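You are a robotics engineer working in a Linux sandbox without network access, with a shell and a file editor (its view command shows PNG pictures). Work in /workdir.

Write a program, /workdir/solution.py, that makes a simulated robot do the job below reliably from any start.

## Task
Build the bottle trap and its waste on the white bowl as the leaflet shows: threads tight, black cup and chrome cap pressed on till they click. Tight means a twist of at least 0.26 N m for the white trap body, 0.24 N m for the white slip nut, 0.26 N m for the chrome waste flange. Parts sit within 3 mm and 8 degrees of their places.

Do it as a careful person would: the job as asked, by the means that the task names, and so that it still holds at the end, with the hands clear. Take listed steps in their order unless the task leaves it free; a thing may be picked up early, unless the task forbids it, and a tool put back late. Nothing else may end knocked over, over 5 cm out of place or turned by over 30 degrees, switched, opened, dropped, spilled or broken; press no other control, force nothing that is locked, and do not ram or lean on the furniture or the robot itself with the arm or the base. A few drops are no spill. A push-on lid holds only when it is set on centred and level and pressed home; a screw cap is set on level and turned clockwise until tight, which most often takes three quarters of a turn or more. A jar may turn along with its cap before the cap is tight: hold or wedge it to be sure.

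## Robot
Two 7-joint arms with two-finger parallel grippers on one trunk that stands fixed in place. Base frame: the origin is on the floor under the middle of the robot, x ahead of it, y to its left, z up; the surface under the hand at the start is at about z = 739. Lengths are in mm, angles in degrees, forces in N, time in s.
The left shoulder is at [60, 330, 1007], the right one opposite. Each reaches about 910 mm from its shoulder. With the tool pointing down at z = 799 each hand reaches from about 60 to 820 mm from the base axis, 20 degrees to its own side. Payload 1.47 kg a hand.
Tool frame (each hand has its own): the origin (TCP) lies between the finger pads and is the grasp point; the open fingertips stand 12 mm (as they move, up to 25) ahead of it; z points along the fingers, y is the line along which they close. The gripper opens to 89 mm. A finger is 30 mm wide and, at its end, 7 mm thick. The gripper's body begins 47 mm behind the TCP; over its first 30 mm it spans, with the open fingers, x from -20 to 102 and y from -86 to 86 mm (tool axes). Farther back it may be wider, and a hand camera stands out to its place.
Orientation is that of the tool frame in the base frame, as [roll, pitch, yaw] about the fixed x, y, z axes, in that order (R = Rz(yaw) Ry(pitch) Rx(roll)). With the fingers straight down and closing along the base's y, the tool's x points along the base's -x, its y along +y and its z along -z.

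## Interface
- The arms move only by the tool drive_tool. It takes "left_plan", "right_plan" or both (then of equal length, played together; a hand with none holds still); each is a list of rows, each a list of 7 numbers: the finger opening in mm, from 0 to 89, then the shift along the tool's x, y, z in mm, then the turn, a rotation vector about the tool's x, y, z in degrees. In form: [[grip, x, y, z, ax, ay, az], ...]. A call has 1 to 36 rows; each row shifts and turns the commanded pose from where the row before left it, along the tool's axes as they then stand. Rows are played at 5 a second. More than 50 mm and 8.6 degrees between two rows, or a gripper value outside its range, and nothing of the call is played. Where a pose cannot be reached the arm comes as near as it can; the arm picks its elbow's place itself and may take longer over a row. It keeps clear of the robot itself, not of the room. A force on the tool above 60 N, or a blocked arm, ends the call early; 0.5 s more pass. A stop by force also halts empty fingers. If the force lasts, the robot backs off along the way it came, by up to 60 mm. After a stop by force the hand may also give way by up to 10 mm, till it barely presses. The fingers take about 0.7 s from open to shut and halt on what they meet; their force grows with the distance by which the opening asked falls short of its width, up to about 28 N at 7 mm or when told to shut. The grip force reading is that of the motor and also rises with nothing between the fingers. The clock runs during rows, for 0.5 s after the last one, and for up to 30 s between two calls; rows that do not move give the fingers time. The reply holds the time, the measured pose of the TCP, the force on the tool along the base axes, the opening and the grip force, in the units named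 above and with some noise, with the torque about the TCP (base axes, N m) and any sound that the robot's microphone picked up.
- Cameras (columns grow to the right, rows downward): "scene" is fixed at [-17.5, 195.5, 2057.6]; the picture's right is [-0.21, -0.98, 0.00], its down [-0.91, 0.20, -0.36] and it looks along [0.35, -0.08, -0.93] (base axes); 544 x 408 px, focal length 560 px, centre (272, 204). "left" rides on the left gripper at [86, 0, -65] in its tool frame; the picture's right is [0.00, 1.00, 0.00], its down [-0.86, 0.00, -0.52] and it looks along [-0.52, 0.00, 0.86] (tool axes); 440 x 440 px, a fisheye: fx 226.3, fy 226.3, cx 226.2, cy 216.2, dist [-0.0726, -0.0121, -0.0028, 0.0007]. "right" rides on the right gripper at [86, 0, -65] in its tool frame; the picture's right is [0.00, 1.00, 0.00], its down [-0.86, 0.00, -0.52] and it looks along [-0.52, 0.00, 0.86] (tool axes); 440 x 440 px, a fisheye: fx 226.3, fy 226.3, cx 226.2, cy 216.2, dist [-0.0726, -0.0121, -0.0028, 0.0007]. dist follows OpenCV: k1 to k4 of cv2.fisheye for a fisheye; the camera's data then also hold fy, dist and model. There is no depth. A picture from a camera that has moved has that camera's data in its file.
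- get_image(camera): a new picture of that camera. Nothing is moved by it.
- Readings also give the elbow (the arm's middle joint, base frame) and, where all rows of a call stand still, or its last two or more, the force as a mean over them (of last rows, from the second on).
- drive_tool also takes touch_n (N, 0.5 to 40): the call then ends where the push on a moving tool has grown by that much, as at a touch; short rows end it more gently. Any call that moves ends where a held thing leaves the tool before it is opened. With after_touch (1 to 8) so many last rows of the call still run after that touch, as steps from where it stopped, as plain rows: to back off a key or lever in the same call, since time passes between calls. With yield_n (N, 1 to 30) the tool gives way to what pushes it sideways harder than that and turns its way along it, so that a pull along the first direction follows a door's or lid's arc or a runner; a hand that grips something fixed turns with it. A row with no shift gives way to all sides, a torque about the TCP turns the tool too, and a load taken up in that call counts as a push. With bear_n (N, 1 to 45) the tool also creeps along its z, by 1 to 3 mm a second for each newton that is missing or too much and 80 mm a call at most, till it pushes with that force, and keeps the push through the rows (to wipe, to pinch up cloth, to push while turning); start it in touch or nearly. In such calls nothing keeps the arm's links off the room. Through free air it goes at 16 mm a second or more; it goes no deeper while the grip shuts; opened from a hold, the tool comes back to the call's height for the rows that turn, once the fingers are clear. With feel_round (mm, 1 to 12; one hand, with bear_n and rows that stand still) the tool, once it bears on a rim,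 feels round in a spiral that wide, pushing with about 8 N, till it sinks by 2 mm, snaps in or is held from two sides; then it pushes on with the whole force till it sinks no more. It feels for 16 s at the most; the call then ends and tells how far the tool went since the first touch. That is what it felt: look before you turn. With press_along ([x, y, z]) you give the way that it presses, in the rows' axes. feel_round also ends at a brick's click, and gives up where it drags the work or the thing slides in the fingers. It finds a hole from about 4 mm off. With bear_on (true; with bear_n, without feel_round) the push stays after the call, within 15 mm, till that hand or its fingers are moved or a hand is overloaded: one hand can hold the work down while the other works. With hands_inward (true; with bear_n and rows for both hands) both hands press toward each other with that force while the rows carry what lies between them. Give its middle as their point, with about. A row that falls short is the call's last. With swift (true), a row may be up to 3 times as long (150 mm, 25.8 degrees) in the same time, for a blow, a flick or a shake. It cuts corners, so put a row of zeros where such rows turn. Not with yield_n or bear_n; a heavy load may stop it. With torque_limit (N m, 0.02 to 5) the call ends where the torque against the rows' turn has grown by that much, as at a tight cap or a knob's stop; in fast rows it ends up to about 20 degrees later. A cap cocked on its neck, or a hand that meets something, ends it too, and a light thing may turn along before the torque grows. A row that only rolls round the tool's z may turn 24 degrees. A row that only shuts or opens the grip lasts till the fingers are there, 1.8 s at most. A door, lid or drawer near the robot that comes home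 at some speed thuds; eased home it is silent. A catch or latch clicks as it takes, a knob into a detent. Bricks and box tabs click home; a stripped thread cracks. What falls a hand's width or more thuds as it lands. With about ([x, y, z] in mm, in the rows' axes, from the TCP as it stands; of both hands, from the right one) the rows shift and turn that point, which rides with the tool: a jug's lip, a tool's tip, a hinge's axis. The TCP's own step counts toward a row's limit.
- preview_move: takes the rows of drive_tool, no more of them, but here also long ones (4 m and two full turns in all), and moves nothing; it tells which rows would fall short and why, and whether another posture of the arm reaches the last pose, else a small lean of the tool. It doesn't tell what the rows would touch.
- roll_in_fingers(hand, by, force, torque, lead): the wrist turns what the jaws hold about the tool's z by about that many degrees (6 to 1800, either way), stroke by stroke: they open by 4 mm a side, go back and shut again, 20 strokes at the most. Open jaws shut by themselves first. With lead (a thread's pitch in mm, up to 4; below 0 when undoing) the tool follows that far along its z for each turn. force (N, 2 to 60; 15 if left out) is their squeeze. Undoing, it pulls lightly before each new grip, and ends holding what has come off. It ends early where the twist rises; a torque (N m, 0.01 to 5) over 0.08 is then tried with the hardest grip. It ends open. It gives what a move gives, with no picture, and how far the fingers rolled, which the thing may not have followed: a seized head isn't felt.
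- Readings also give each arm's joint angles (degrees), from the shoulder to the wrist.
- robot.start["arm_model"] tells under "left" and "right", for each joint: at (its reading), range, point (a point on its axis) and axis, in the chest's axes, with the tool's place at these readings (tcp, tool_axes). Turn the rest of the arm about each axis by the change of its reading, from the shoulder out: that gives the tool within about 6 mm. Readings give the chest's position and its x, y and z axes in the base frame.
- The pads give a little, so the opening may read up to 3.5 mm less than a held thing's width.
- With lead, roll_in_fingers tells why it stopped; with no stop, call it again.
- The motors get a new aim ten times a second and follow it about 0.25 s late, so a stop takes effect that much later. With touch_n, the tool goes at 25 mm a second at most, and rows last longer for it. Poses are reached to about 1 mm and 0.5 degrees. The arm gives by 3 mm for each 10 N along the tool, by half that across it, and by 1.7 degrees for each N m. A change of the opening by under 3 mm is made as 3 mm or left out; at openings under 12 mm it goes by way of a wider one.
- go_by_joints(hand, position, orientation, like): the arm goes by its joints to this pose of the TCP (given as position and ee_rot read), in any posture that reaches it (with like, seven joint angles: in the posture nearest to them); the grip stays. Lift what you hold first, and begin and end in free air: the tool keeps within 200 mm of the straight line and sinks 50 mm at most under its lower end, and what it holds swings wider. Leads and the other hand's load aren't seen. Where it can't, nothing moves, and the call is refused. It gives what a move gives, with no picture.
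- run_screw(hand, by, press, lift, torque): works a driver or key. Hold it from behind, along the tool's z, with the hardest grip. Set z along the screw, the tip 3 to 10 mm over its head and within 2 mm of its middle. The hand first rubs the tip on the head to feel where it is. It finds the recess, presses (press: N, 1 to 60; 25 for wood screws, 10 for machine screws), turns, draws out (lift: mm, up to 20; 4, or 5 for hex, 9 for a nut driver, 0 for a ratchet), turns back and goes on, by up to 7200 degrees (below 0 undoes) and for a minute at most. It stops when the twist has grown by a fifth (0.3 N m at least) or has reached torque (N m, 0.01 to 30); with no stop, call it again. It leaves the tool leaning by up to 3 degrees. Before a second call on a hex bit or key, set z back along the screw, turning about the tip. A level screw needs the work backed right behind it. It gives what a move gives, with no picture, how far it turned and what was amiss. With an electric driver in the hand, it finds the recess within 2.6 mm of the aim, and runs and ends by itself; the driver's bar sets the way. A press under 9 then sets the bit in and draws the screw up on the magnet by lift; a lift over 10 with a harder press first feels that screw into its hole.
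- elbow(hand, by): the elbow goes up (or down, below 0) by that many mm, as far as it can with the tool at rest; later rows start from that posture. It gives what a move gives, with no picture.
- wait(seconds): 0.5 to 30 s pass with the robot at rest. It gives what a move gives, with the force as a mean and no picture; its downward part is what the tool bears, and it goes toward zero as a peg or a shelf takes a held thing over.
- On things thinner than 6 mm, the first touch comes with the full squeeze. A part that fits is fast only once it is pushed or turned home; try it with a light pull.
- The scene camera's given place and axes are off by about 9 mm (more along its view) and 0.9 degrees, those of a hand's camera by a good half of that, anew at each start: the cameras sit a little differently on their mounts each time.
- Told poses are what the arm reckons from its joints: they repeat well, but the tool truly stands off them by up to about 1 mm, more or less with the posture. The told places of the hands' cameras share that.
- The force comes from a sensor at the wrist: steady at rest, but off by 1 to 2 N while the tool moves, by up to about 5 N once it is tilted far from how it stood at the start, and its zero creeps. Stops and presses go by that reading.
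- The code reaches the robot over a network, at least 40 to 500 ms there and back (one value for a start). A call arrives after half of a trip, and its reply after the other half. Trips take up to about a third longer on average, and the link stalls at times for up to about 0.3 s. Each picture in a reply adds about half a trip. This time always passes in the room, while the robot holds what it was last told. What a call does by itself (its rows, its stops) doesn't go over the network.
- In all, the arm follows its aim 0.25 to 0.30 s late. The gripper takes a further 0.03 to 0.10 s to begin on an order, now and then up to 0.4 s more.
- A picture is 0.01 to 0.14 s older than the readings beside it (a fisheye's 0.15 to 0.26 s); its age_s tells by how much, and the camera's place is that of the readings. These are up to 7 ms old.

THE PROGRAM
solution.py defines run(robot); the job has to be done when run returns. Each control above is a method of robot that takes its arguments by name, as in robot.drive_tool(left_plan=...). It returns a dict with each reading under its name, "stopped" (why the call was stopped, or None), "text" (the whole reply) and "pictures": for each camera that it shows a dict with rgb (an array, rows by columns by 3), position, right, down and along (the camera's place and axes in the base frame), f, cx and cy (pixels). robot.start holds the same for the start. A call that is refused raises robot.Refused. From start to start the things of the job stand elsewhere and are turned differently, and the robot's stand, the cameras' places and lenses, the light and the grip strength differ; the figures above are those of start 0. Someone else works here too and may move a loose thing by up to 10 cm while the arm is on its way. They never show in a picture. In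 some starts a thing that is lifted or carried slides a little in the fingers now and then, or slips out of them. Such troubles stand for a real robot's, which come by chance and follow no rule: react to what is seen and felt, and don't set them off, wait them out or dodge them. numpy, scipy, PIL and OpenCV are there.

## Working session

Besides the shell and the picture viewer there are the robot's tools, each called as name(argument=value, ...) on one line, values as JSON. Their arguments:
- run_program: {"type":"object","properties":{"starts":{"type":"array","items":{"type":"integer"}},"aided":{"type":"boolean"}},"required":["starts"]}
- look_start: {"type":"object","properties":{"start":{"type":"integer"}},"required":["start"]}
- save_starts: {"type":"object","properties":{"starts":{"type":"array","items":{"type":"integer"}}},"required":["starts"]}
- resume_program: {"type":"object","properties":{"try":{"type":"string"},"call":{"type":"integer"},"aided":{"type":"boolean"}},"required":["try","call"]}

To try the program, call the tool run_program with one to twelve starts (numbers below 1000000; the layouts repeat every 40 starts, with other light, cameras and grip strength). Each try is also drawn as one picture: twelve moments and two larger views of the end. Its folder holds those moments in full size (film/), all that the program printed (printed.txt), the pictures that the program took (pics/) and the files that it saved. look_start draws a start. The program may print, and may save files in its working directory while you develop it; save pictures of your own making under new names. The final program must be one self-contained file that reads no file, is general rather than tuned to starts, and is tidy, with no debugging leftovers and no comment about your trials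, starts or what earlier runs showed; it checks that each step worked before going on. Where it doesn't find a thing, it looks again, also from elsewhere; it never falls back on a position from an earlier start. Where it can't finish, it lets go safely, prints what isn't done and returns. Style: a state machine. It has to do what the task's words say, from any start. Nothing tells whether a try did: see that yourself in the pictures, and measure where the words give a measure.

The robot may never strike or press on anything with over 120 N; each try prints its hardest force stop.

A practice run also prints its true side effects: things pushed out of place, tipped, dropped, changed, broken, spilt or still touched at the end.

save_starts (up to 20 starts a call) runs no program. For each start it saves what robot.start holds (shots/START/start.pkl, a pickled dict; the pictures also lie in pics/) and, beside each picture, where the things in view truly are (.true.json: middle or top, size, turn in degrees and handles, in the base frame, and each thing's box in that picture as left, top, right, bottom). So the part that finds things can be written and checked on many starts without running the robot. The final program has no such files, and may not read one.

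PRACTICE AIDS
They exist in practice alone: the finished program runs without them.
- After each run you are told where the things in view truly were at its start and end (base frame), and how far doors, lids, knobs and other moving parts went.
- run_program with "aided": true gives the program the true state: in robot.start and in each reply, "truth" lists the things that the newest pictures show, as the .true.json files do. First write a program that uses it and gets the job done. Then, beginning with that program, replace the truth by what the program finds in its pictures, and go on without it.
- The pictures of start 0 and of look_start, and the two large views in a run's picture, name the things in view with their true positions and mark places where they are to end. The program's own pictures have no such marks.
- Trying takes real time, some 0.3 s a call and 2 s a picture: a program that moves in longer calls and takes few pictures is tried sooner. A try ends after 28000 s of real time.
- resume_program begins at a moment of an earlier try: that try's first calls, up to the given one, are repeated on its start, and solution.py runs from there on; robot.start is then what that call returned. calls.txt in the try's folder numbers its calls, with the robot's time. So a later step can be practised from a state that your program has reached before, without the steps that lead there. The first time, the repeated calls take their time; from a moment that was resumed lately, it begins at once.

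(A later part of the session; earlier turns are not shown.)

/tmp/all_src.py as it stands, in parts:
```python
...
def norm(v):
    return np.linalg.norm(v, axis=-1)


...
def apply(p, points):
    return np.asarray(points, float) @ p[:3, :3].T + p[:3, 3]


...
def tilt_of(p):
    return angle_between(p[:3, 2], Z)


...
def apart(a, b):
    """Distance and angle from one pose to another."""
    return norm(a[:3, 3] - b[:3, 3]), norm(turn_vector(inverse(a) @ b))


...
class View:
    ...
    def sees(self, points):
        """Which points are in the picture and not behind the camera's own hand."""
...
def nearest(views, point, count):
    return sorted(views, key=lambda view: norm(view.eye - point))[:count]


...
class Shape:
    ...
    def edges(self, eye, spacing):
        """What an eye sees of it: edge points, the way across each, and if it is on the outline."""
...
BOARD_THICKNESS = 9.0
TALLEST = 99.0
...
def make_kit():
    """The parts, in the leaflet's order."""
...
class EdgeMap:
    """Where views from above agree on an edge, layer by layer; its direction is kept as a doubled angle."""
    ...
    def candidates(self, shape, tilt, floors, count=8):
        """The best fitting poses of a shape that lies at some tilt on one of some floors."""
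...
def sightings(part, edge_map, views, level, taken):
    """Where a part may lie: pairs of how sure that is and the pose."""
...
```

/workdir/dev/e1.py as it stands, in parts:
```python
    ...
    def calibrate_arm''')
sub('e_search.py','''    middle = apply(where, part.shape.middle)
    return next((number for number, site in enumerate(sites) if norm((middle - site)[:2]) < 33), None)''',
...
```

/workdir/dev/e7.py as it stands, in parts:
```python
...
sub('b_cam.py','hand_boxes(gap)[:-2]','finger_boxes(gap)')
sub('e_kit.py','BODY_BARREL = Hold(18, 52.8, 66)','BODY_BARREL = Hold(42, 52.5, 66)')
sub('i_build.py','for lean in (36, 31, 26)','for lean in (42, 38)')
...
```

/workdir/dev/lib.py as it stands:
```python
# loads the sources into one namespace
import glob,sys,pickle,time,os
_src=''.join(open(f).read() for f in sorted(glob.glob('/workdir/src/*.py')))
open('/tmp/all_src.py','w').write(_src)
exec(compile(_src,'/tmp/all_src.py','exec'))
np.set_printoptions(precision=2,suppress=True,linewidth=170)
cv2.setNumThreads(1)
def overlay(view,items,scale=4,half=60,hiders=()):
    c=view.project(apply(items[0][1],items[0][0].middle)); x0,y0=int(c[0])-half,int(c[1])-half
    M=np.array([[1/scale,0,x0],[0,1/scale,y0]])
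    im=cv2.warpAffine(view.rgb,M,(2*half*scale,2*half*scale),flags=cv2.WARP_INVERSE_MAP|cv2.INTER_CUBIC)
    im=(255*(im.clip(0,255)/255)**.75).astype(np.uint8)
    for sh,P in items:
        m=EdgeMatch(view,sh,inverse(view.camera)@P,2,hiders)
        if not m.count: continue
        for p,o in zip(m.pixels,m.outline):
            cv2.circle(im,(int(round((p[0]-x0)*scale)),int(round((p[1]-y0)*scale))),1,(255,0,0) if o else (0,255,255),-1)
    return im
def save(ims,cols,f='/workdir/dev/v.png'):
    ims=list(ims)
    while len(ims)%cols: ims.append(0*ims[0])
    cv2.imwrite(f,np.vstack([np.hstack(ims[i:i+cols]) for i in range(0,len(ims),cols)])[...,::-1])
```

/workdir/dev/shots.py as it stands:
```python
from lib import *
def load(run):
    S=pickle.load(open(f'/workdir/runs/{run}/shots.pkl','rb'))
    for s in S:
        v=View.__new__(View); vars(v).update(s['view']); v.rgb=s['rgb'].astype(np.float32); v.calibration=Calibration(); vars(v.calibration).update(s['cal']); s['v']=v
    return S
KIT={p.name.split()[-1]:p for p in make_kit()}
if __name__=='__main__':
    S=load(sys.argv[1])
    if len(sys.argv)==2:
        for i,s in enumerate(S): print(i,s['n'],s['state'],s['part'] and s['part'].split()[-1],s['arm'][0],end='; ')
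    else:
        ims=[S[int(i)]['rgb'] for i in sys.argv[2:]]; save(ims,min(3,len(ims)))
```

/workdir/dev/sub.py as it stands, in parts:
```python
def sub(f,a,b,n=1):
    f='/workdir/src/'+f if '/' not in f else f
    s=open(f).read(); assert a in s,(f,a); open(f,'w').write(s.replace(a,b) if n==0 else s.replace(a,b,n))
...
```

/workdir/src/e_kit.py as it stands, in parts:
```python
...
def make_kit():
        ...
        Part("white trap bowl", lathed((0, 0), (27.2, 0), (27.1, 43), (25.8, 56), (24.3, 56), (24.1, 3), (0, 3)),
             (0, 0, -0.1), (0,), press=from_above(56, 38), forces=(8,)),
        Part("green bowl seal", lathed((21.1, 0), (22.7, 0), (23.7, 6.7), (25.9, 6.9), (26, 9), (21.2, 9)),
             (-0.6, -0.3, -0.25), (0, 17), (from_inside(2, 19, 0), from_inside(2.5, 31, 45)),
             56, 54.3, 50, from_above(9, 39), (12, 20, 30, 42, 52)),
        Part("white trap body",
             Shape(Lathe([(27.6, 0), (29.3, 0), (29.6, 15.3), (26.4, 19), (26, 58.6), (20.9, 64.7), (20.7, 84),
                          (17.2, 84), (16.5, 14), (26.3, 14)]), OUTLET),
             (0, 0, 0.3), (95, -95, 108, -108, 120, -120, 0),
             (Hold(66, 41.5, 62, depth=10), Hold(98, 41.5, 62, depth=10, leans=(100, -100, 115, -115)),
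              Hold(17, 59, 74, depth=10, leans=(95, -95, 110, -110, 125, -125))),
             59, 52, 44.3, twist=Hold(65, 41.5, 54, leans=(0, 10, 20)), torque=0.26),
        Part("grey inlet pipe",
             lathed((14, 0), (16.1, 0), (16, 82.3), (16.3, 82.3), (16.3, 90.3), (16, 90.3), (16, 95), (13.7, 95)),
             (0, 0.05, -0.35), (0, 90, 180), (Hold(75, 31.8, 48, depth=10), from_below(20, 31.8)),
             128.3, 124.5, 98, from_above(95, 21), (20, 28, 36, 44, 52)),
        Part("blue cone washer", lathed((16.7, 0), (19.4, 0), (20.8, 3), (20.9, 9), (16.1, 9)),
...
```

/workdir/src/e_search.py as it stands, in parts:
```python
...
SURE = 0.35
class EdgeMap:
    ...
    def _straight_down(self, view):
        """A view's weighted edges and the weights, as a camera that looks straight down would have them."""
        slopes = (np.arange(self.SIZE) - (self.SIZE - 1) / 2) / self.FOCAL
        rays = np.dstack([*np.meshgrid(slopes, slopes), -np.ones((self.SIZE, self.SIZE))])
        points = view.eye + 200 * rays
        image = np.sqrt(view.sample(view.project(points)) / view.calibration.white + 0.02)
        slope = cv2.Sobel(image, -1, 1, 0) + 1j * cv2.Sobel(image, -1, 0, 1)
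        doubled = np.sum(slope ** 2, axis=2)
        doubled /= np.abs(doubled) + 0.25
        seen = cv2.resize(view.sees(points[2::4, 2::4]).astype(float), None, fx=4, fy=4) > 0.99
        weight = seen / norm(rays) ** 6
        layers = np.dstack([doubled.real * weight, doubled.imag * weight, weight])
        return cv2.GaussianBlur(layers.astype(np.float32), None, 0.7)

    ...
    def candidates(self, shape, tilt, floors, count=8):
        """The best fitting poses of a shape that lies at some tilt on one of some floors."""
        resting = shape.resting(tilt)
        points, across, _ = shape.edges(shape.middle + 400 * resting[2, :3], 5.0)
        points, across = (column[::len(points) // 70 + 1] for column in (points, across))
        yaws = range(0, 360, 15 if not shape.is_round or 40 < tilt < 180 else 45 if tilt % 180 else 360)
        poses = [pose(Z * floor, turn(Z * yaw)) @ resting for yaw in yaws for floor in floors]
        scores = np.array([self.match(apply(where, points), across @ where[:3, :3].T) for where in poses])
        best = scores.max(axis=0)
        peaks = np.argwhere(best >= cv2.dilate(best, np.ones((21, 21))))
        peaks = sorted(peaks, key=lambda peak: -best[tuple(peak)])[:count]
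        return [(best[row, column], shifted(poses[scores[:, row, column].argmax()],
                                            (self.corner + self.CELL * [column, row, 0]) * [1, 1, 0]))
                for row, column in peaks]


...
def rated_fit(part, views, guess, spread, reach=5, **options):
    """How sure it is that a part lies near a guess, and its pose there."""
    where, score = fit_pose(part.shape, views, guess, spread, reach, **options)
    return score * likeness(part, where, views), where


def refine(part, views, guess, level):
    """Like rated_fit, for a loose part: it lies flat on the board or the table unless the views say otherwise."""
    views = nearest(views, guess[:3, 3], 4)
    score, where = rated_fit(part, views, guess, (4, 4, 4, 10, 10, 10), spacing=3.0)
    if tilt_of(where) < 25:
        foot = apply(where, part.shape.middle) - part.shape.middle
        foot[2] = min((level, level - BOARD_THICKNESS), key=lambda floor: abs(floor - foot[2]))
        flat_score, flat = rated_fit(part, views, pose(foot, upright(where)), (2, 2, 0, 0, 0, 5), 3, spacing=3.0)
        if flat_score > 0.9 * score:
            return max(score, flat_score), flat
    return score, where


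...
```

View /workdir/dev/v.png

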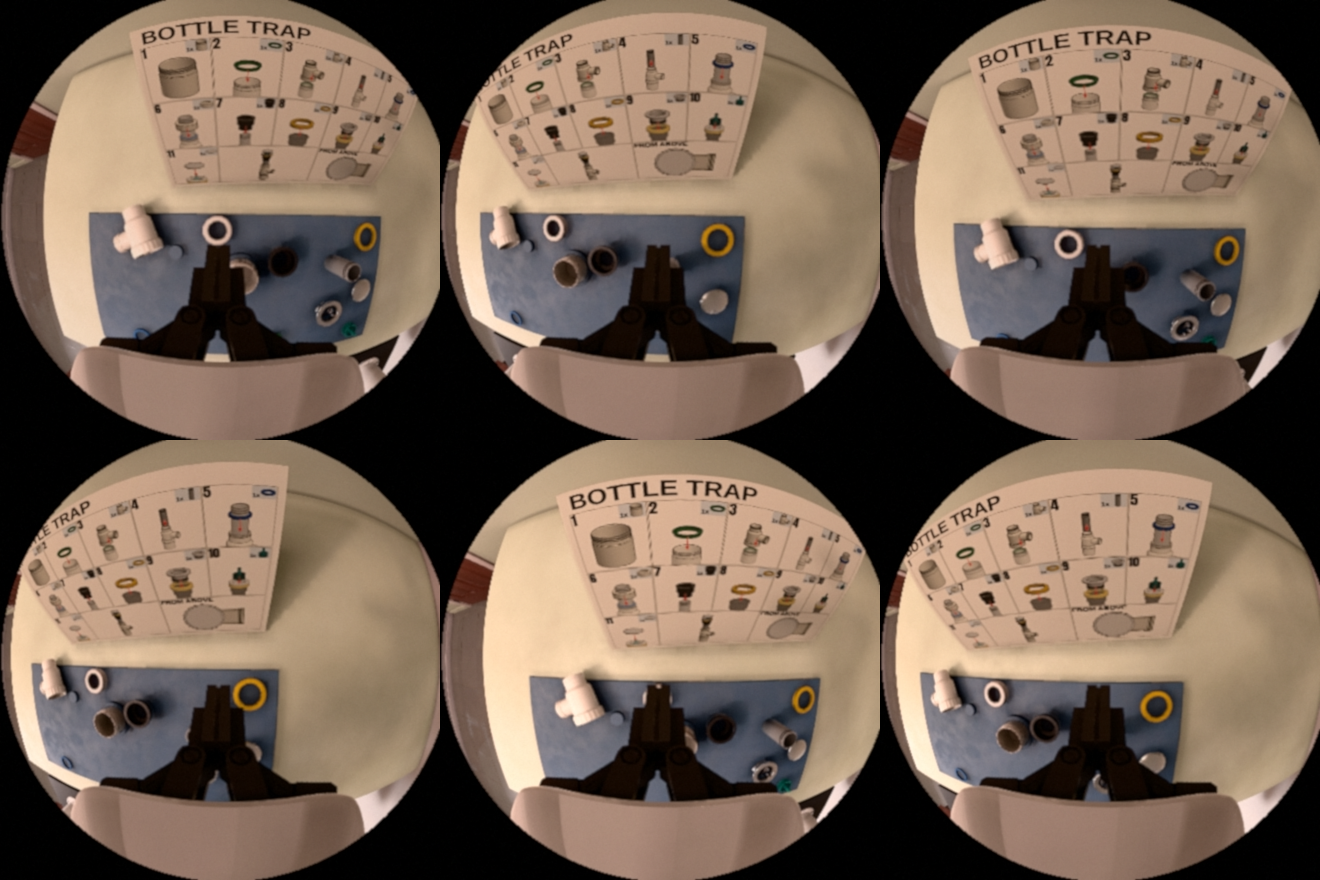

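```bash
cd /workdir && awk '/== locate body/,0' runs/024_start31/log.txt | grep -v "^    \." | cut -c1-150 | head -24; echo; awk '/== locate body/,/== set_on body/' runs/024_start6/log.txt | grep -v "^    \." | cut -c1-150 | head -22; for n in 22 24; do echo; awk '/== grasp body/,/== recover/' runs/024_start$n/log.txt | cut -c1-150 | grep -v "go<" | head -9; done
```

```text
== locate body 183 276s real 453
   refine body 0.35 true [686.0, 312.0, 771.0] z-25 yaw37 t85 err [-242.5 -188.2   -1. ] t122.4 yaw112 bowl yaw-83 t0 body yaw37
   found body true [686.0, 312.0, 771.0] z-25 yaw37 t85 err [-377.1 -183.6   -3.8] t90.3 yaw-151 bowl yaw-83 t0 body yaw37
   fit is_at body 0.25 moved [ 0.4  0.1 -0. ] true [686.0, 312.0, 771.0] z-25 yaw37 t85 err [-376.8 -183.5   -3.8] t90.3 yaw-151 bowl yaw-83 t0 body y
   found body true [686.0, 312.0, 771.0] z-25 yaw37 t85 err [-235.8 -217.7    4.5] t122.0 yaw109 bowl yaw-83 t0 body yaw37
   fit is_at body 0.52 moved [-0.  -0.1 -0. ] true [686.0, 312.0, 771.0] z-25 yaw37 t85 err [-235.8 -217.8    4.5] t122.0 yaw109 bowl yaw-83 t0 body y
LOCATE: the white trap body has moved
== recover body 189 292s real 489
== choose body 189 292s real 489
== locate body 189 292s real 489
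   refine body 0.31 true [686.0, 312.0, 771.0] z-25 yaw37 t85 err [-235.8 -219.9   -1.2] t124.6 yaw117 bowl yaw-83 t0 body yaw37
   found body true [686.0, 312.0, 771.0] z-25 yaw37 t85 err [-245.8 -251.6    6.2] t109.2 yaw-84 bowl yaw-83 t0 body yaw37
   fit is_at body 0.53 moved [ 0.  -0.5  0. ] true [686.0, 312.0, 771.0] z-25 yaw37 t85 err [-245.8 -252.1    6.2] t109.2 yaw-84 bowl yaw-83 t0 body y
== grasp body 195 308s real 521
   fit is_at body 0.21 moved [-0.9 -0.5  0. ] true [686.0, 312.0, 771.0] z-25 yaw37 t85 err [-246.7 -252.1    6.2] t109.2 yaw-84 bowl yaw-83 t0 body y
GRASP: the white trap body has moved
== recover body 199 316s real 531
== choose body 199 316s real 531
== locate body 199 316s real 531
   refine body 0.21 true [686.0, 312.0, 771.0] z-25 yaw37 t85 err [-250.4 -252.8    5.5] t119.7 yaw-89 bowl yaw-83 t0 body yaw37
   found body true [686.0, 312.0, 771.0] z-25 yaw37 t85 err [-295.5  -98.1   -6.7] t102.1 yaw92 bowl yaw-83 t0 body yaw37
   fit is_at body 0.58 moved [-0.   0.2  0. ] true [686.0, 312.0, 771.0] z-25 yaw37 t85 err [-295.5  -97.9   -6.7] t102.1 yaw92 bowl yaw-83 t0 body ya
LOCATE: the white trap body has moved
== recover body 205 324s real 544

== locate body 158 234s real 395
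   refine body 0.52 true [770.0, 290.0, 773.0] z-25 yaw9 t95 err [ 1.6 -1.7 -8.4] t117.2 yaw16 bowl yaw-96 t0 body yaw9
   found body true [770.0, 290.0, 773.0] z-25 yaw9 t95 err [ -6.3 -12.4   7.4] t124.5 yaw-93 bowl yaw-96 t0 body yaw9
   fit is_at body 0.44 moved [-0.   0.1  0. ] true [770.0, 290.0, 773.0] z-25 yaw9 t95 err [ -6.3 -12.3   7.4] t124.5 yaw-93 bowl yaw-96 t0 body yaw9
LOCATE: the white trap body has moved
== recover body 166 251s real 426
== choose body 166 251s real 426
== locate body 166 251s real 426
   refine body 0.39 true [770.0, 290.0, 773.0] z-25 yaw9 t95 err [ -8.7 -13.5   3.8] t127.3 yaw-95 bowl yaw-96 t0 body yaw9
   found body true [770.0, 290.0, 773.0] z-25 yaw9 t95 err [0.1 0.6 2. ] t96.1 yaw9 bowl yaw-96 t0 body yaw9
   fit is_at body 0.75 moved [-0.2  0.2 -0. ] true [770.0, 290.0, 773.0] z-25 yaw9 t95 err [-0.1  0.8  2. ] t96.1 yaw9 bowl yaw-96 t0 body yaw9
LOCATE: the white trap body has moved
== recover body 172 263s real 447
== choose body 172 263s real 447
== locate body 172 263s real 447
   refine body 0.78 true [770.0, 290.0, 773.0] z-25 yaw9 t95 err [0.1 0.  0.7] t94.1 yaw8 bowl yaw-96 t0 body yaw9
   fit is_at body 0.75 moved [-0. -0. -0.] true [770.0, 290.0, 773.0] z-25 yaw9 t95 err [0.1 0.  0.7] t94.1 yaw8 bowl yaw-96 t0 body yaw9
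== grasp body 178 275s real 464
   fit is_at body 0.70 moved [-0.2  0.4  0. ] true [770.0, 290.0, 773.0] z-25 yaw9 t95 err [-0.   0.5  0.7] t94.1 yaw8 bowl yaw-96 t0 body yaw9
   refine body 0.76 true [770.0, 290.0, 773.0] z-25 yaw9 t95 err [-0.1  0.2  0.6] t94.5 yaw8 bowl yaw-96 t0 body yaw9
   fit see_load body 0.73 moved [ 0.2  0.3 -0.8] true [769.0, 291.0, 821.0] z22 yaw8 t95 err [ 0.9 -1.   1. ] t93.0 yaw7 bowl yaw-96 t0 body yaw8
   fit see_load body 0.76 moved [-0.8  0.9 -2.6] true [769.0, 291.0, 821.0] z22 yaw8 t95 err [ 0.5 -0.3  0.1] t91.9 yaw8 bowl yaw-96 t0 body yaw8

== grasp body 167 240s real 410
    . 168 243s l set_grip<go 1 [537.  216.6 910.8] F [-0.1 -0.1 -0.1] Tz 0.00 g 61.9  j3=1
   fit is_at body 0.86 moved [-0.1 -0.1  0. ] true [523.0, 215.0, 782.0] z-17 yaw-178 t95 err [-0.   0.6  0.9] t94.4 yaw-178 bowl yaw-84 t0 body yaw-1
   refine body 0.88 true [523.0, 215.0, 782.0] z-17 yaw-178 t95 err [0.  0.7 1. ] t94.4 yaw-178 bowl yaw-84 t0 body yaw-178
    . 172 251s l reach_in<grasp 10 [536.6 261.3 795. ] F [-0.5  0.   0. ] Tz 0.02 g 61.9  j3=1
    . 173 253s l set_grip<grasp 1 [536.6 261.5 795.1] F [-0.6 -0.1  0. ] Tz 0.01 g 41.6  j3=1
    . 174 254s l back_out<grasp 4 [536.4 261.3 843.2] F [-0.2 -0.2 -0.3] Tz 0.01 g 30.8  j3=-0 stopped in row 4 (left hand): the held thing left the t
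    . 175 255s l back_out<grasp 1 [536.5 261.3 843.1] F [-0.3 -0.1 -0.4] Tz 0.02 g 0.0  j3=-0
GRASP: the white trap body has slipped out

== grasp body 185 313s real 506
    . 186 320s l set_grip<go 1 [724.2 259.7 902.4] F [ 0.1 -0.3  0.1] Tz 0.03 g 73.9  j3=1
   fit is_at body 0.70 moved [ 0.1 -0.5 -0. ] true [768.0, 262.0, 776.0] z-32 yaw28 t104 err [ 0.4 -0.3  0.5] t103.7 yaw27 bowl yaw-85 t0 body yaw28
   refine body 0.79 true [768.0, 262.0, 776.0] z-32 yaw28 t104 err [0.3 0.1 0.8] t103.5 yaw27 bowl yaw-85 t0 body yaw28
    . 191 330s l reach_in<grasp 10 [738.5 296.6 800. ] F [ 0.2 -0.2  0.1] Tz 0.02 g 73.9  j3=-0
    . 192 332s l set_grip<grasp 1 [738.5 296.8 800.3] F [ 0.1 -0.3  0.1] Tz 0.04 g 58.3  j3=-0
    . 193 334s l back_out<grasp 4 [738.7 297.3 848. ] F [ 0.1 -0.4  0. ] Tz 0.02 g 13.6  j3=-1 stopped in row 4 (left hand): the held thing left the t
    . 194 335s l back_out<grasp 1 [738.6 297.2 847.9] F [ 0.1 -0.3  0.1] Tz 0.02 g 0.0  j3=-1
GRASP: the white trap body has slipped out
```

```bash
cd /workdir/dev && export OMP_NUM_THREADS=1 && python3 shots.py 024_start31 | tr ';' '\n' | awk '{printf "%s:%s:%s ", $1,substr($3,1,4),$5}' | cut -c1-900; echo; grep -E "found|MISS|== surv" ../runs/024_start31/log.txt | head -12 | cut -c1-130; python3 shots.py 024_start31 22 23 24 25 26 27
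```

```text
0:cali:l 1:cali:l 2:cali:l 3:cali:l 4:cali:l 5:cali:l 6:cali:l 7:cali:l 8:cali:r 9:cali:r 10:cali:r 11:cali:r 12:cali:r 13:cali:r 14:cali:r 15:cali:r 16:surv:r 17:surv:r 18:surv:r 19:surv:r 20:surv:r 21:surv:r 22:surv:l 23:surv:l 24:surv:l 25:surv:l 26:surv:l 27:surv:l 28:loca:l 29:loca:l 30:gras:l 31:gras:l 32:set_:l 33:chec:r 34:chec:r 35:loca:r 36:loca:r 37:gras:r 38:gras:r 39:loca:r 40:loca:r 41:loca:r 42:loca:r 43:gras:r 44:loca:r 45:loca:r 46:loca:r 47:loca:r 48:loca:l 49:loca:l 50:loca:r 51:loca:r 52:gras:r :: 

== survey - 74 113s real 183
   found seal true [735.0, 43.0, 756.0] z-1 yaw44 t0 err [-0.6 -0.3  0. ] t0.0 yaw0
   found body true [686.0, 312.0, 771.0] z-25 yaw37 t85 err [-240.7 -188.2    3.4] t121.8 yaw110 bowl yaw-83 t0 body yaw37
   found pipe true [623.0, 21.0, 799.0] z-1 yaw-116 t0 err [0.3 0.3 0. ] t0.0 yaw0
   found washer true [527.0, 187.0, 756.0] z-1 yaw-176 t0 err [-0.5  0.1  0. ] t0.0 yaw0
   found nut true [481.0, -142.0, 761.0] z-1 yaw63 t0 err [-0.2  0.8  0.5] t0.0 yaw0 bowl yaw-83 t0 body yaw37
   found cup true [572.0, -431.0, 765.0] z-10 yaw120 t0 err [-1.1  0.5  0.5] t0.0 yaw0
   found gasket true [751.0, -105.0, 757.0] z-1 yaw-65 t0 err [-0.4  0.7  0. ] t0.0 yaw0
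   found flange true [630.0, -175.0, 767.0] z-1 yaw162 t0 err [-0.6  0.3  0.5] t0.0 yaw-45
   found catcher true [557.0, -187.0, 773.0] z-1 yaw73 t0 err [-0.8  0.4  0.5] t0.0 yaw0
   found cap true [543.0, -320.0, 760.0] z-1 yaw-34 t0 err [-1.2 -0.3  1. ] t0.0 yaw0
   found body true [686.0, 312.0, 771.0] z-25 yaw37 t85 err [-377.1 -183.6   -3.8] t90.3 yaw-151 bowl yaw-83 t0 body yaw37
```

View /workdir/dev/v.png

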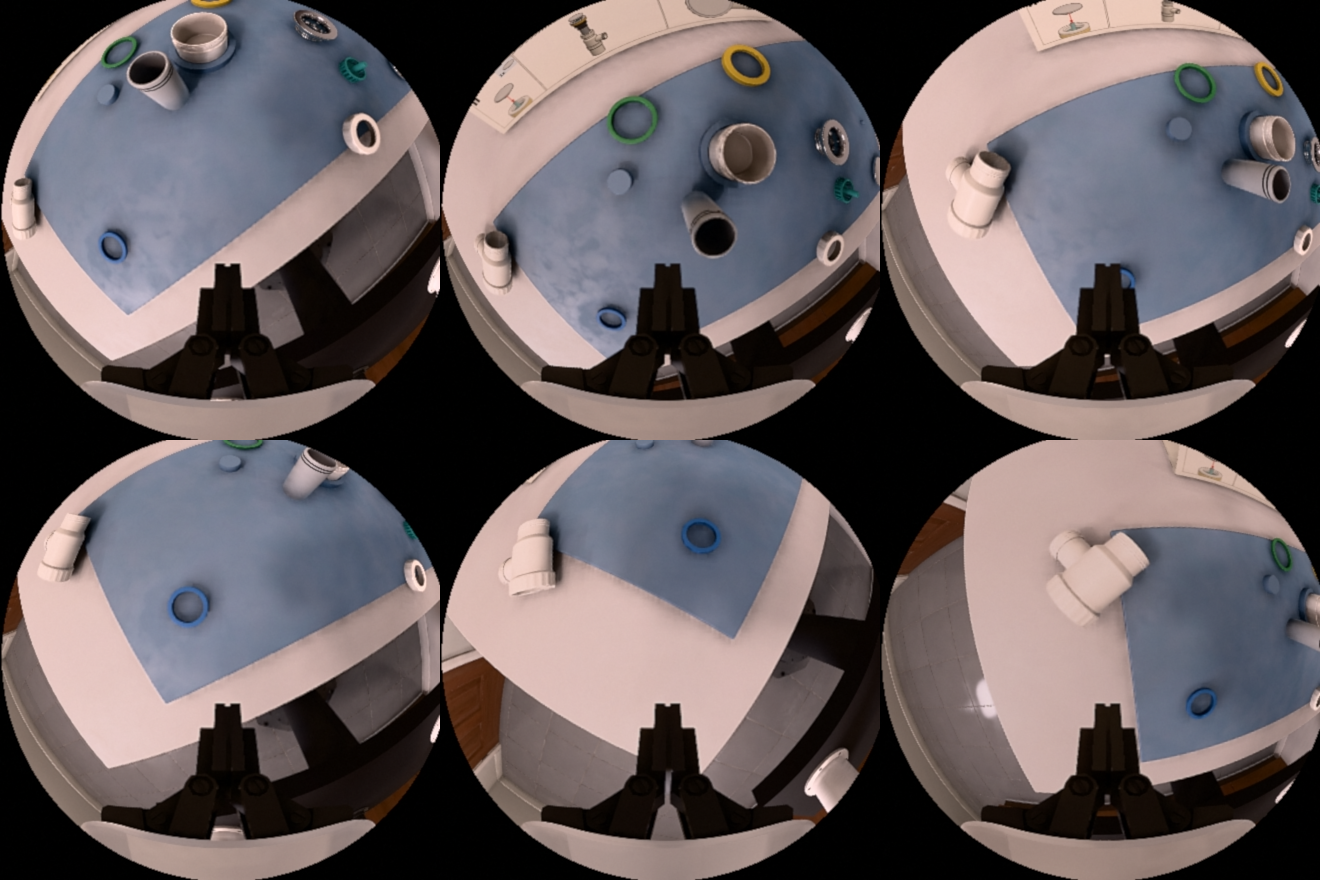

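```bash
cd /workdir/dev && ls ../runs/*/shots.pkl | wc -l && cat > t17.py <<'EOF'
# survey replay: t17.py [part]  -> errors and scores over all saved surveys
from shots import *
import multiprocessing as mp
def surveys():
    out=[]
    for f in sorted(glob.glob('/workdir/runs/*/shots.pkl')):
        run=f.split('/')[-2]
        if int(run[:3])>=int(os.environ.get('FROM',20)): out.append(run)
    return out
def truth_mid(t): return np.array(t['centre'])
def err(p,W,t): return norm(apply(W,p.shape.middle+X*14*(not p.shape.is_round))-t['centre'])
def one(run):
    S=load(run); idx=[i for i,s in enumerate(S) if s['state']=='survey']
    if not idx: return ''
    idx=[i for k,i in enumerate(idx) if i-idx[0]==k][:12]; V=[S[i]['v'] for i in idx]; s=S[idx[-1]]; T=s['T']
    b=T['trap parts board']; c=np.array([*b['centre'][:2],s['level']]); kit=make_kit()
    names=sys.argv[1:] or [p.name.split()[-1] for p in kit[1:]]
    parts=[p for p in kit if p.name.split()[-1] in names]
    taken=[np.array(T[kit[0].name]['centre'])]+([np.array(T[p.name]['centre']) for p in kit if p not in parts and p.name in T])
    t0=time.time()
    em=EdgeMap(V,c-[260,470,BOARD_THICKNESS],c+[260,470,TALLEST]); line=run
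    for p in parts:
        t=T.get(p.name)
        if not t: continue
        opts=sorted(sightings(p,em,V,c[2],taken),key=first,reverse=True)
        good=max([o[0] for o in opts if err(p,o[1],t)<5 and abs(tilt_of(o[1])-t['tilt'])<12],default=0); bad=max([o[0] for o in opts if not(err(p,o[1],t)<5 and abs(tilt_of(o[1])-t['tilt'])<12)],default=0)
        if len(parts)==1 or good<bad+.08 or good<.5: line+=' %s(t%d) %.2f/%.2f%s'%(p.name.split()[-1],t['tilt'],good,bad,'!!' if good<bad else '')
    return line+' %.0fs'%(time.time()-t0)
if __name__=='__main__':
    with mp.Pool(2) as P: print('; '.join(x for x in P.map(one,surveys(),1) if x))
EOF
export OMP_NUM_THREADS=1; time python3 t17.py body
```

```text
32
020_start1 body(t95) 0.84/0.62 5s; 020_start13 body(t93) 0.82/0.49 4s; 020_start24 body(t104) 0.89/0.57 5s; 020_start3 body(t105) 0.85/0.71 5s; 022_start0 body(t95) 0.81/0.46 4s; 022_start1 body(t95) 0.82/0.61 5s; 022_start13 body(t93) 0.84/0.55 4s; 022_start17 body(t95) 0.87/0.69 5s; 022_start22 body(t95) 0.86/0.65 5s; 022_start24 body(t104) 0.87/0.54 5s; 022_start28 body(t95) 0.90/0.68 5s; 022_start3 body(t105) 0.86/0.73 5s; 022_start31 body(t85) 0.00/0.74!! 5s; 022_start36 body(t108) 0.71/0.52 5s; 022_start6 body(t95) 0.00/0.60!! 5s; 022_start9 body(t95) 0.86/0.58 5s; 024_start0 body(t95) 0.81/0.46 5s; 024_start1 body(t95) 0.83/0.62 5s; 024_start13 body(t93) 0.81/0.70 5s; 024_start21 body(t95) 0.82/0.46 4s; 024_start22 body(t95) 0.85/0.63 4s; 024_start24 body(t104) 0.88/0.55 4s; 024_start28 body(t95) 0.90/0.68 4s; 024_start3 body(t105) 0.87/0.73 4s; 024_start31 body(t85) 0.00/0.74!! 4s; 024_start36 body(t108) 0.69/0.51 4s; 024_start6 body(t95) 0.00/0.60!! 4s; 024_start9 body(t95) 0.85/0.63 4s
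real	1m6.791s
user	2m6.513s
sys	0m3.390s
```

```bash
cd /workdir/dev && cat > t18.py <<'EOF'
from t17 import *
ims=[]
for run in sys.argv[1:]:
    S=load(run); idx=[i for i,s in enumerate(S) if s['state']=='survey'][:12]; V=[S[i]['v'] for i in idx]; s=S[idx[-1]]; T=s['T']
    c=np.array([*T['trap parts board']['centre'][:2],s['level']]); p=KIT['body']; t=T[p.name]
    taken=[np.array(T[q.name]['centre']) for q in KIT.values() if q is not p]
    em=EdgeMap(V,c-[260,470,BOARD_THICKNESS],c+[260,470,TALLEST])
    opts=sorted(sightings(p,em,V,c[2],taken),key=first,reverse=True)
    print(run,[('%.2f'%o[0],int(err(p,o[1],t)),int(tilt_of(o[1]))) for o in opts[:6]])
    for tilt in (95,-95): print([('%.2f'%a,int(err(p,w,t))) for a,w in em.candidates(p.shape,tilt,(c[2],c[2]-9),20)])
    W=opts[0][1]; ims.append(overlay(nearest(V,W[:3,3],1)[0],[(p.shape,W)],3,80))
    e=np.hypot(*em.edges[11]); ims.append(cv2.resize(np.dstack([(255*e.clip(0,1)).astype(np.uint8)]*3).transpose(1,0,2)[::-1,::-1],(800,480)))
cv2.imwrite('v.png',np.vstack([np.hstack(ims[i:i+2]) for i in range(0,len(ims),2)])[...,::-1])
EOF
export OMP_NUM_THREADS=1; python3 t18.py 024_start31 024_start6
```

```text
024_start31 [('0.74', 350, 105), ('0.68', 353, 92), ('0.64', 473, 122), ('0.52', 280, 91), ('0.52', 628, 106), ('0.51', 662, 89)]
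[('0.19', 348), ('0.18', 731), ('0.16', 512), ('0.16', 666), ('0.15', 440), ('0.15', 662), ('0.15', 515), ('0.15', 19), ('0.14', 270), ('0.14', 391), ('0.14', 334), ('0.14', 625), ('0.14', 408), ('0.14', 379), ('0.13', 358), ('0.13', 421), ('0.13', 368), ('0.13', 349), ('0.13', 734), ('0.13', 383)]
[('0.17', 475), ('0.17', 735), ('0.17', 279), ('0.16', 514), ('0.16', 411), ('0.15', 628), ('0.15', 441), ('0.15', 16), ('0.15', 384), ('0.15', 587), ('0.14', 364), ('0.14', 652), ('0.14', 430), ('0.14', 520), ('0.14', 625), ('0.14', 411), ('0.14', 655), ('0.13', 336), ('0.13', 736), ('0.13', 375)]
024_start6 [('0.60', 5, 111), ('0.60', 276, 88), ('0.56', 363, 89), ('0.54', 7, 83), ('0.52', 655, 119), ('0.50', 328, 119)]
[('0.18', 668), ('0.17', 606), ('0.16', 429), ('0.16', 568), ('0.15', 356), ('0.15', 399), ('0.14', 12), ('0.14', 6), ('0.14', 387), ('0.14', 533), ('0.14', 560), ('0.14', 277), ('0.14', 654), ('0.14', 589), ('0.13', 674), ('0.13', 627), ('0.13', 682), ('0.13', 375), ('0.13', 571), ('0.12', 366)]
[('0.20', 602), ('0.17', 669), ('0.17', 406), ('0.17', 532), ('0.16', 448), ('0.16', 529), ('0.16', 374), ('0.16', 278), ('0.15', 590), ('0.14', 613), ('0.14', 332), ('0.14', 13), ('0.14', 656), ('0.14', 562), ('0.13', 463), ('0.13', 361), ('0.13', 384), ('0.13', 527), ('0.13', 350), ('0.13', 333)]
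```

View /workdir/dev/v.png

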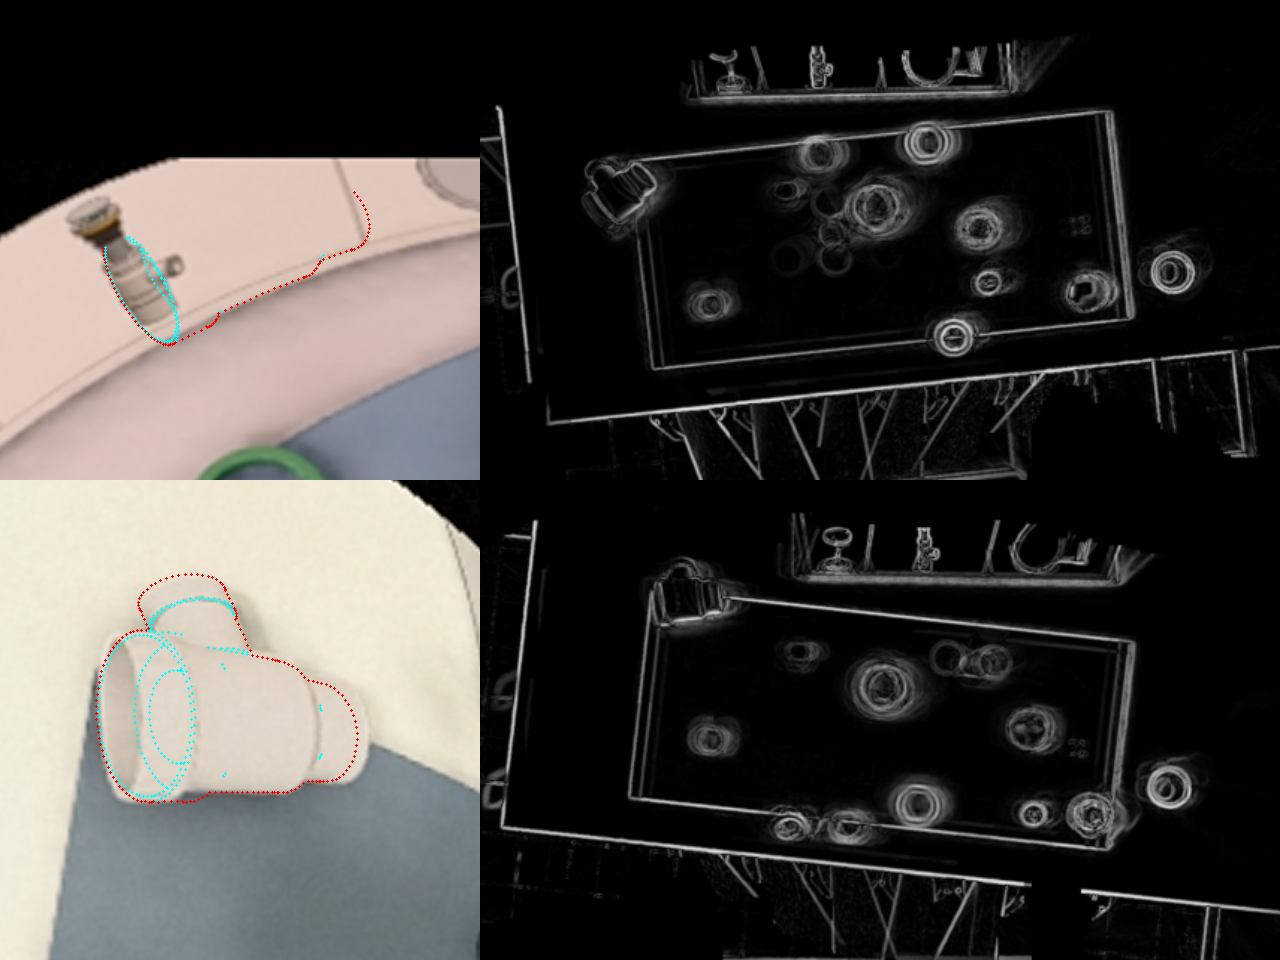

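```bash
cd /workdir/dev && cat sub.py && PYTHONPATH=. python3 - <<'EOF'
from sub import *
f='e_search.py'
sub(f,'''        yaws = range(0, 360, 15 if not shape.is_round or 40 < tilt < 180 else 45 if tilt % 180 else 360)
''','''        sway = shape.extent * abs(np.sin(np.radians(tilt))) if shape.is_round else shape.extent
        yaws = np.linspace(0, 360, int(sway) + 1, endpoint=False)
''')
sub(f,'doubled /= np.abs(doubled) + 0.25','doubled /= np.abs(doubled) + 0.1')
sub(f,'''    score, where = rated_fit(part, views, guess, (4, 4, 4, 10, 10, 10), spacing=3.0)
''','''    if max(view.sees(apply(guess, part.shape.skin)).mean() for view in views) < 0.7:
        return 0.0, guess
    score, where = rated_fit(part, views, guess, (4, 4, 4, 10, 10, 10), spacing=3.0)
    if score > SURE and apart(where, guess)[1] > 3:
        score, where = rated_fit(part, views, where, (4, 4, 4, 10, 10, 10), spacing=3.0)
''')
sub('e_kit.py','(95, -95, 108, -108, 120, -120, 0)','(95, -95, 107, -107, 84, -84, 119, -119, 0)')
EOF
export OMP_NUM_THREADS=1; time FROM=22 python3 t17.py body
```

```text
def sub(f,a,b,n=1):
    f='/workdir/src/'+f if '/' not in f else f
    s=open(f).read(); assert a in s,(f,a); open(f,'w').write(s.replace(a,b) if n==0 else s.replace(a,b,n))
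def cut(f,a,b,new):
    "replaces from a up to (not including) b"
    f='/workdir/src/'+f
    s=open(f).read(); i=s.index(a); j=s.index(b,i+1) if b else len(s); open(f,'w').write(s[:i]+new+s[j:])
022_start0 body(t95) 0.81/0.62 9s; 022_start1 body(t95) 0.82/0.48 9s; 022_start13 body(t93) 0.84/0.52 9s; 022_start17 body(t95) 0.87/0.68 10s; 022_start22 body(t95) 0.86/0.66 10s; 022_start24 body(t104) 0.87/0.60 10s; 022_start28 body(t95) 0.90/0.68 9s; 022_start3 body(t105) 0.86/0.75 9s; 022_start31 body(t85) 0.00/0.76!! 9s; 022_start36 body(t108) 0.71/0.52 8s; 022_start6 body(t95) 0.87/0.58 9s; 022_start9 body(t95) 0.86/0.72 9s; 024_start0 body(t95) 0.81/0.63 9s; 024_start1 body(t95) 0.83/0.78 9s; 024_start13 body(t93) 0.81/0.57 8s; 024_start21 body(t95) 0.82/0.72 9s; 024_start22 body(t95) 0.85/0.67 9s; 024_start24 body(t104) 0.88/0.60 10s; 024_start28 body(t95) 0.90/0.69 9s; 024_start3 body(t105) 0.87/0.76 9s; 024_start31 body(t85) 0.82/0.68 10s; 024_start36 body(t108) 0.69/0.58 9s; 024_start6 body(t95) 0.88/0.62 10s; 024_start9 body(t95) 0.84/0.73 9s
real	1m52.115s
user	3m34.393s
sys	0m5.400s
```

```bash
cd /workdir/dev && export OMP_NUM_THREADS=1; python3 t18.py 022_start31 024_start1 | cut -c1-330; python3 t18.py 024_start21 024_start9 024_start3 | grep start; python3 t18.py 022_start31 024_start1 >/dev/null
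```

```text
022_start31 [('0.76', 5, 85), ('0.76', 5, 85), ('0.68', 352, 84), ('0.58', 10, 81), ('0.56', 517, 76), ('0.50', 514, 116)]
[('0.21', 726), ('0.21', 662), ('0.20', 9), ('0.20', 343), ('0.19', 367), ('0.19', 345), ('0.19', 358), ('0.18', 436), ('0.18', 507), ('0.18', 265), ('0.18', 660), ('0.17', 434), ('0.17', 380), ('0.17', 284), ('0.17', 396), ('0.17', 208), ('0.17', 519), ('0.17', 403), ('0.17', 624), ('0.16', 429)]
[('0.22', 733), ('0.22', 626), ('0.21', 509), ('0.20', 382), ('0.19', 17), ('0.19', 336), ('0.19', 476), ('0.19', 409), ('0.18', 439), ('0.18', 261), ('0.18', 371), ('0.18', 275), ('0.18', 520), ('0.18', 378), ('0.18', 343), ('0.17', 623), ('0.17', 425), ('0.17', 348), ('0.17', 435), ('0.17', 410)]
024_start1 [('0.83', 0, 94), ('0.83', 0, 94), ('0.78', 437, 91), ('0.65', 309, 91), ('0.47', 690, 92), ('0.44', 330, 83)]
[('0.28', 3), ('0.26', 612), ('0.23', 157), ('0.22', 302), ('0.20', 689), ('0.20', 438), ('0.19', 525), ('0.19', 374), ('0.19', 217), ('0.19', 484), ('0.19', 625), ('0.18', 591), ('0.18', 609), ('0.18', 510), ('0.18', 578), ('0.17', 614), ('0.17', 291), ('0.17', 469), ('0.17', 589), ('0.17', 101)]
[('0.23', 590), ('0.23', 121), ('0.22', 590), ('0.22', 614), ('0.21', 324), ('0.21', 456), ('0.21', 438), ('0.20', 365), ('0.20', 27), ('0.19', 531), ('0.18', 694), ('0.18', 591), ('0.18', 585), ('0.18', 353), ('0.17', 552), ('0.17', 455), ('0.17', 621), ('0.17', 510), ('0.17', 619), ('0.16', 610)]
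024_start21 [('0.82', 1, 94), ('0.82', 1, 94), ('0.82', 1, 94), ('0.82', 1, 94), ('0.72', 25, 94), ('0.67', 417, 100)]
024_start9 [('0.84', 1, 94), ('0.84', 1, 94), ('0.84', 1, 94), ('0.73', 25, 94), ('0.67', 4, 84), ('0.52', 448, 88)]
024_start3 [('0.87', 0, 104), ('0.87', 0, 104), ('0.76', 25, 104), ('0.63', 464, 102), ('0.63', 498, 89), ('0.53', 506, 123)]
```

View /workdir/dev/v.png

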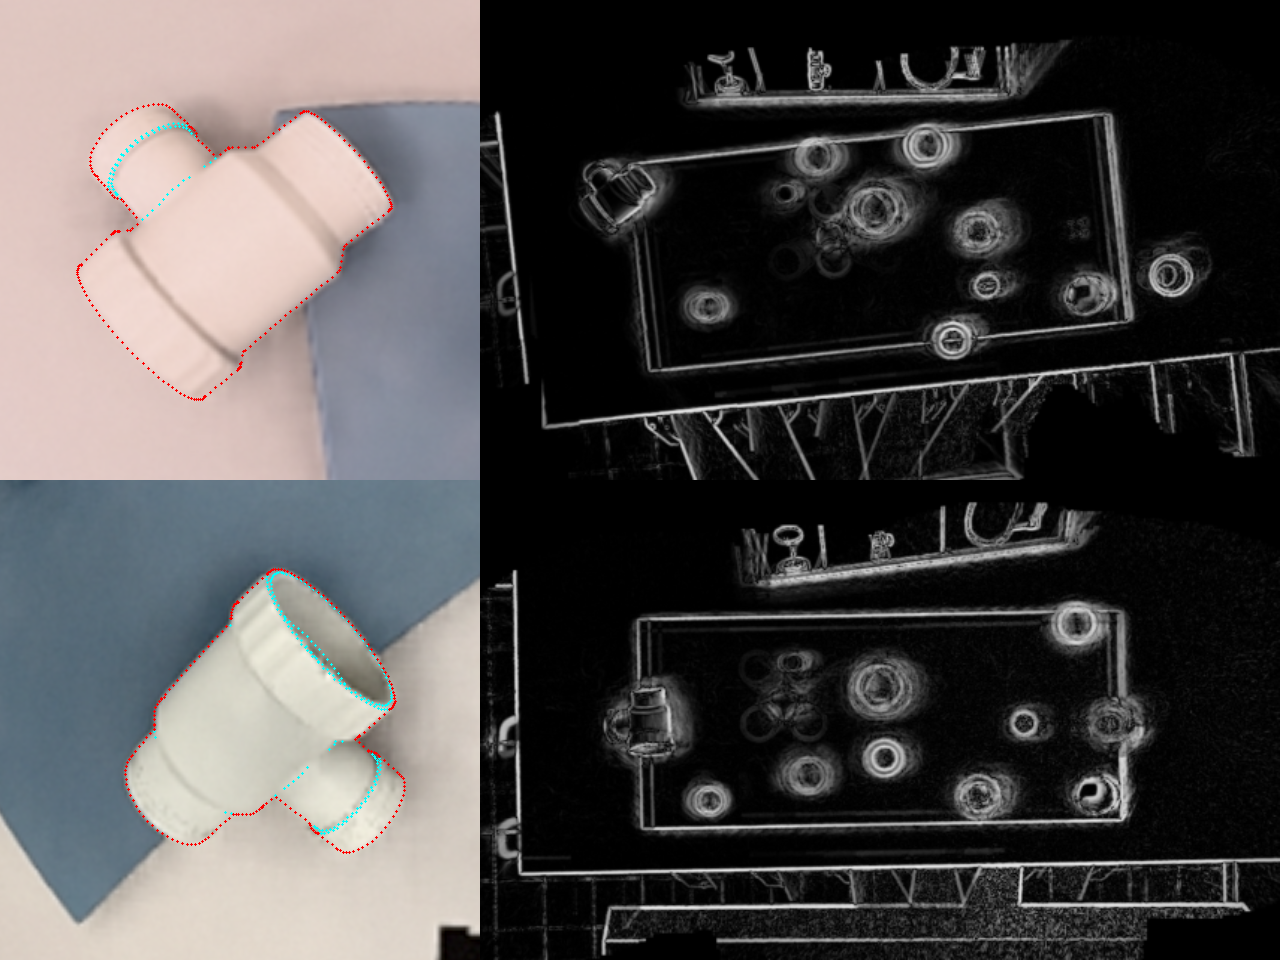

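```bash
cd /workdir/dev && export OMP_NUM_THREADS=1; cat > t19.py <<'EOF'
from t17 import *
ims=[]
for run in sys.argv[2:]:
    S=load(run); idx=[i for i,s in enumerate(S) if s['state']=='survey'][:12]; V=[S[i]['v'] for i in idx]; s=S[idx[-1]]; T=s['T']
    c=np.array([*T['trap parts board']['centre'][:2],s['level']]); p=KIT[sys.argv[1]]; t=T[p.name]
    taken=[np.array(T[q.name]['centre']) for q in KIT.values() if q is not p]
    em=EdgeMap(V,c-[260,470,BOARD_THICKNESS],c+[260,470,TALLEST])
    opts=sorted(sightings(p,em,V,c[2],taken),key=first,reverse=True)
    sc,W=next(o for o in opts if err(p,o[1],t)>40); print(run,sc,W[:3,3])
    ims+=[overlay(v,[(p.shape,W)],2,70) for v in nearest(V,W[:3,3],4)]
save(ims,4)
EOF
python3 t19.py body 024_start1 022_start31 024_start21
```

```text
024_start1 0.7802976248130546 [737.58   8.9  776.75]
022_start31 0.6846129899069306 [846.35  44.48 768.18]
024_start21 0.6689402355010118 [ 698.41 -118.42  795.49]
```

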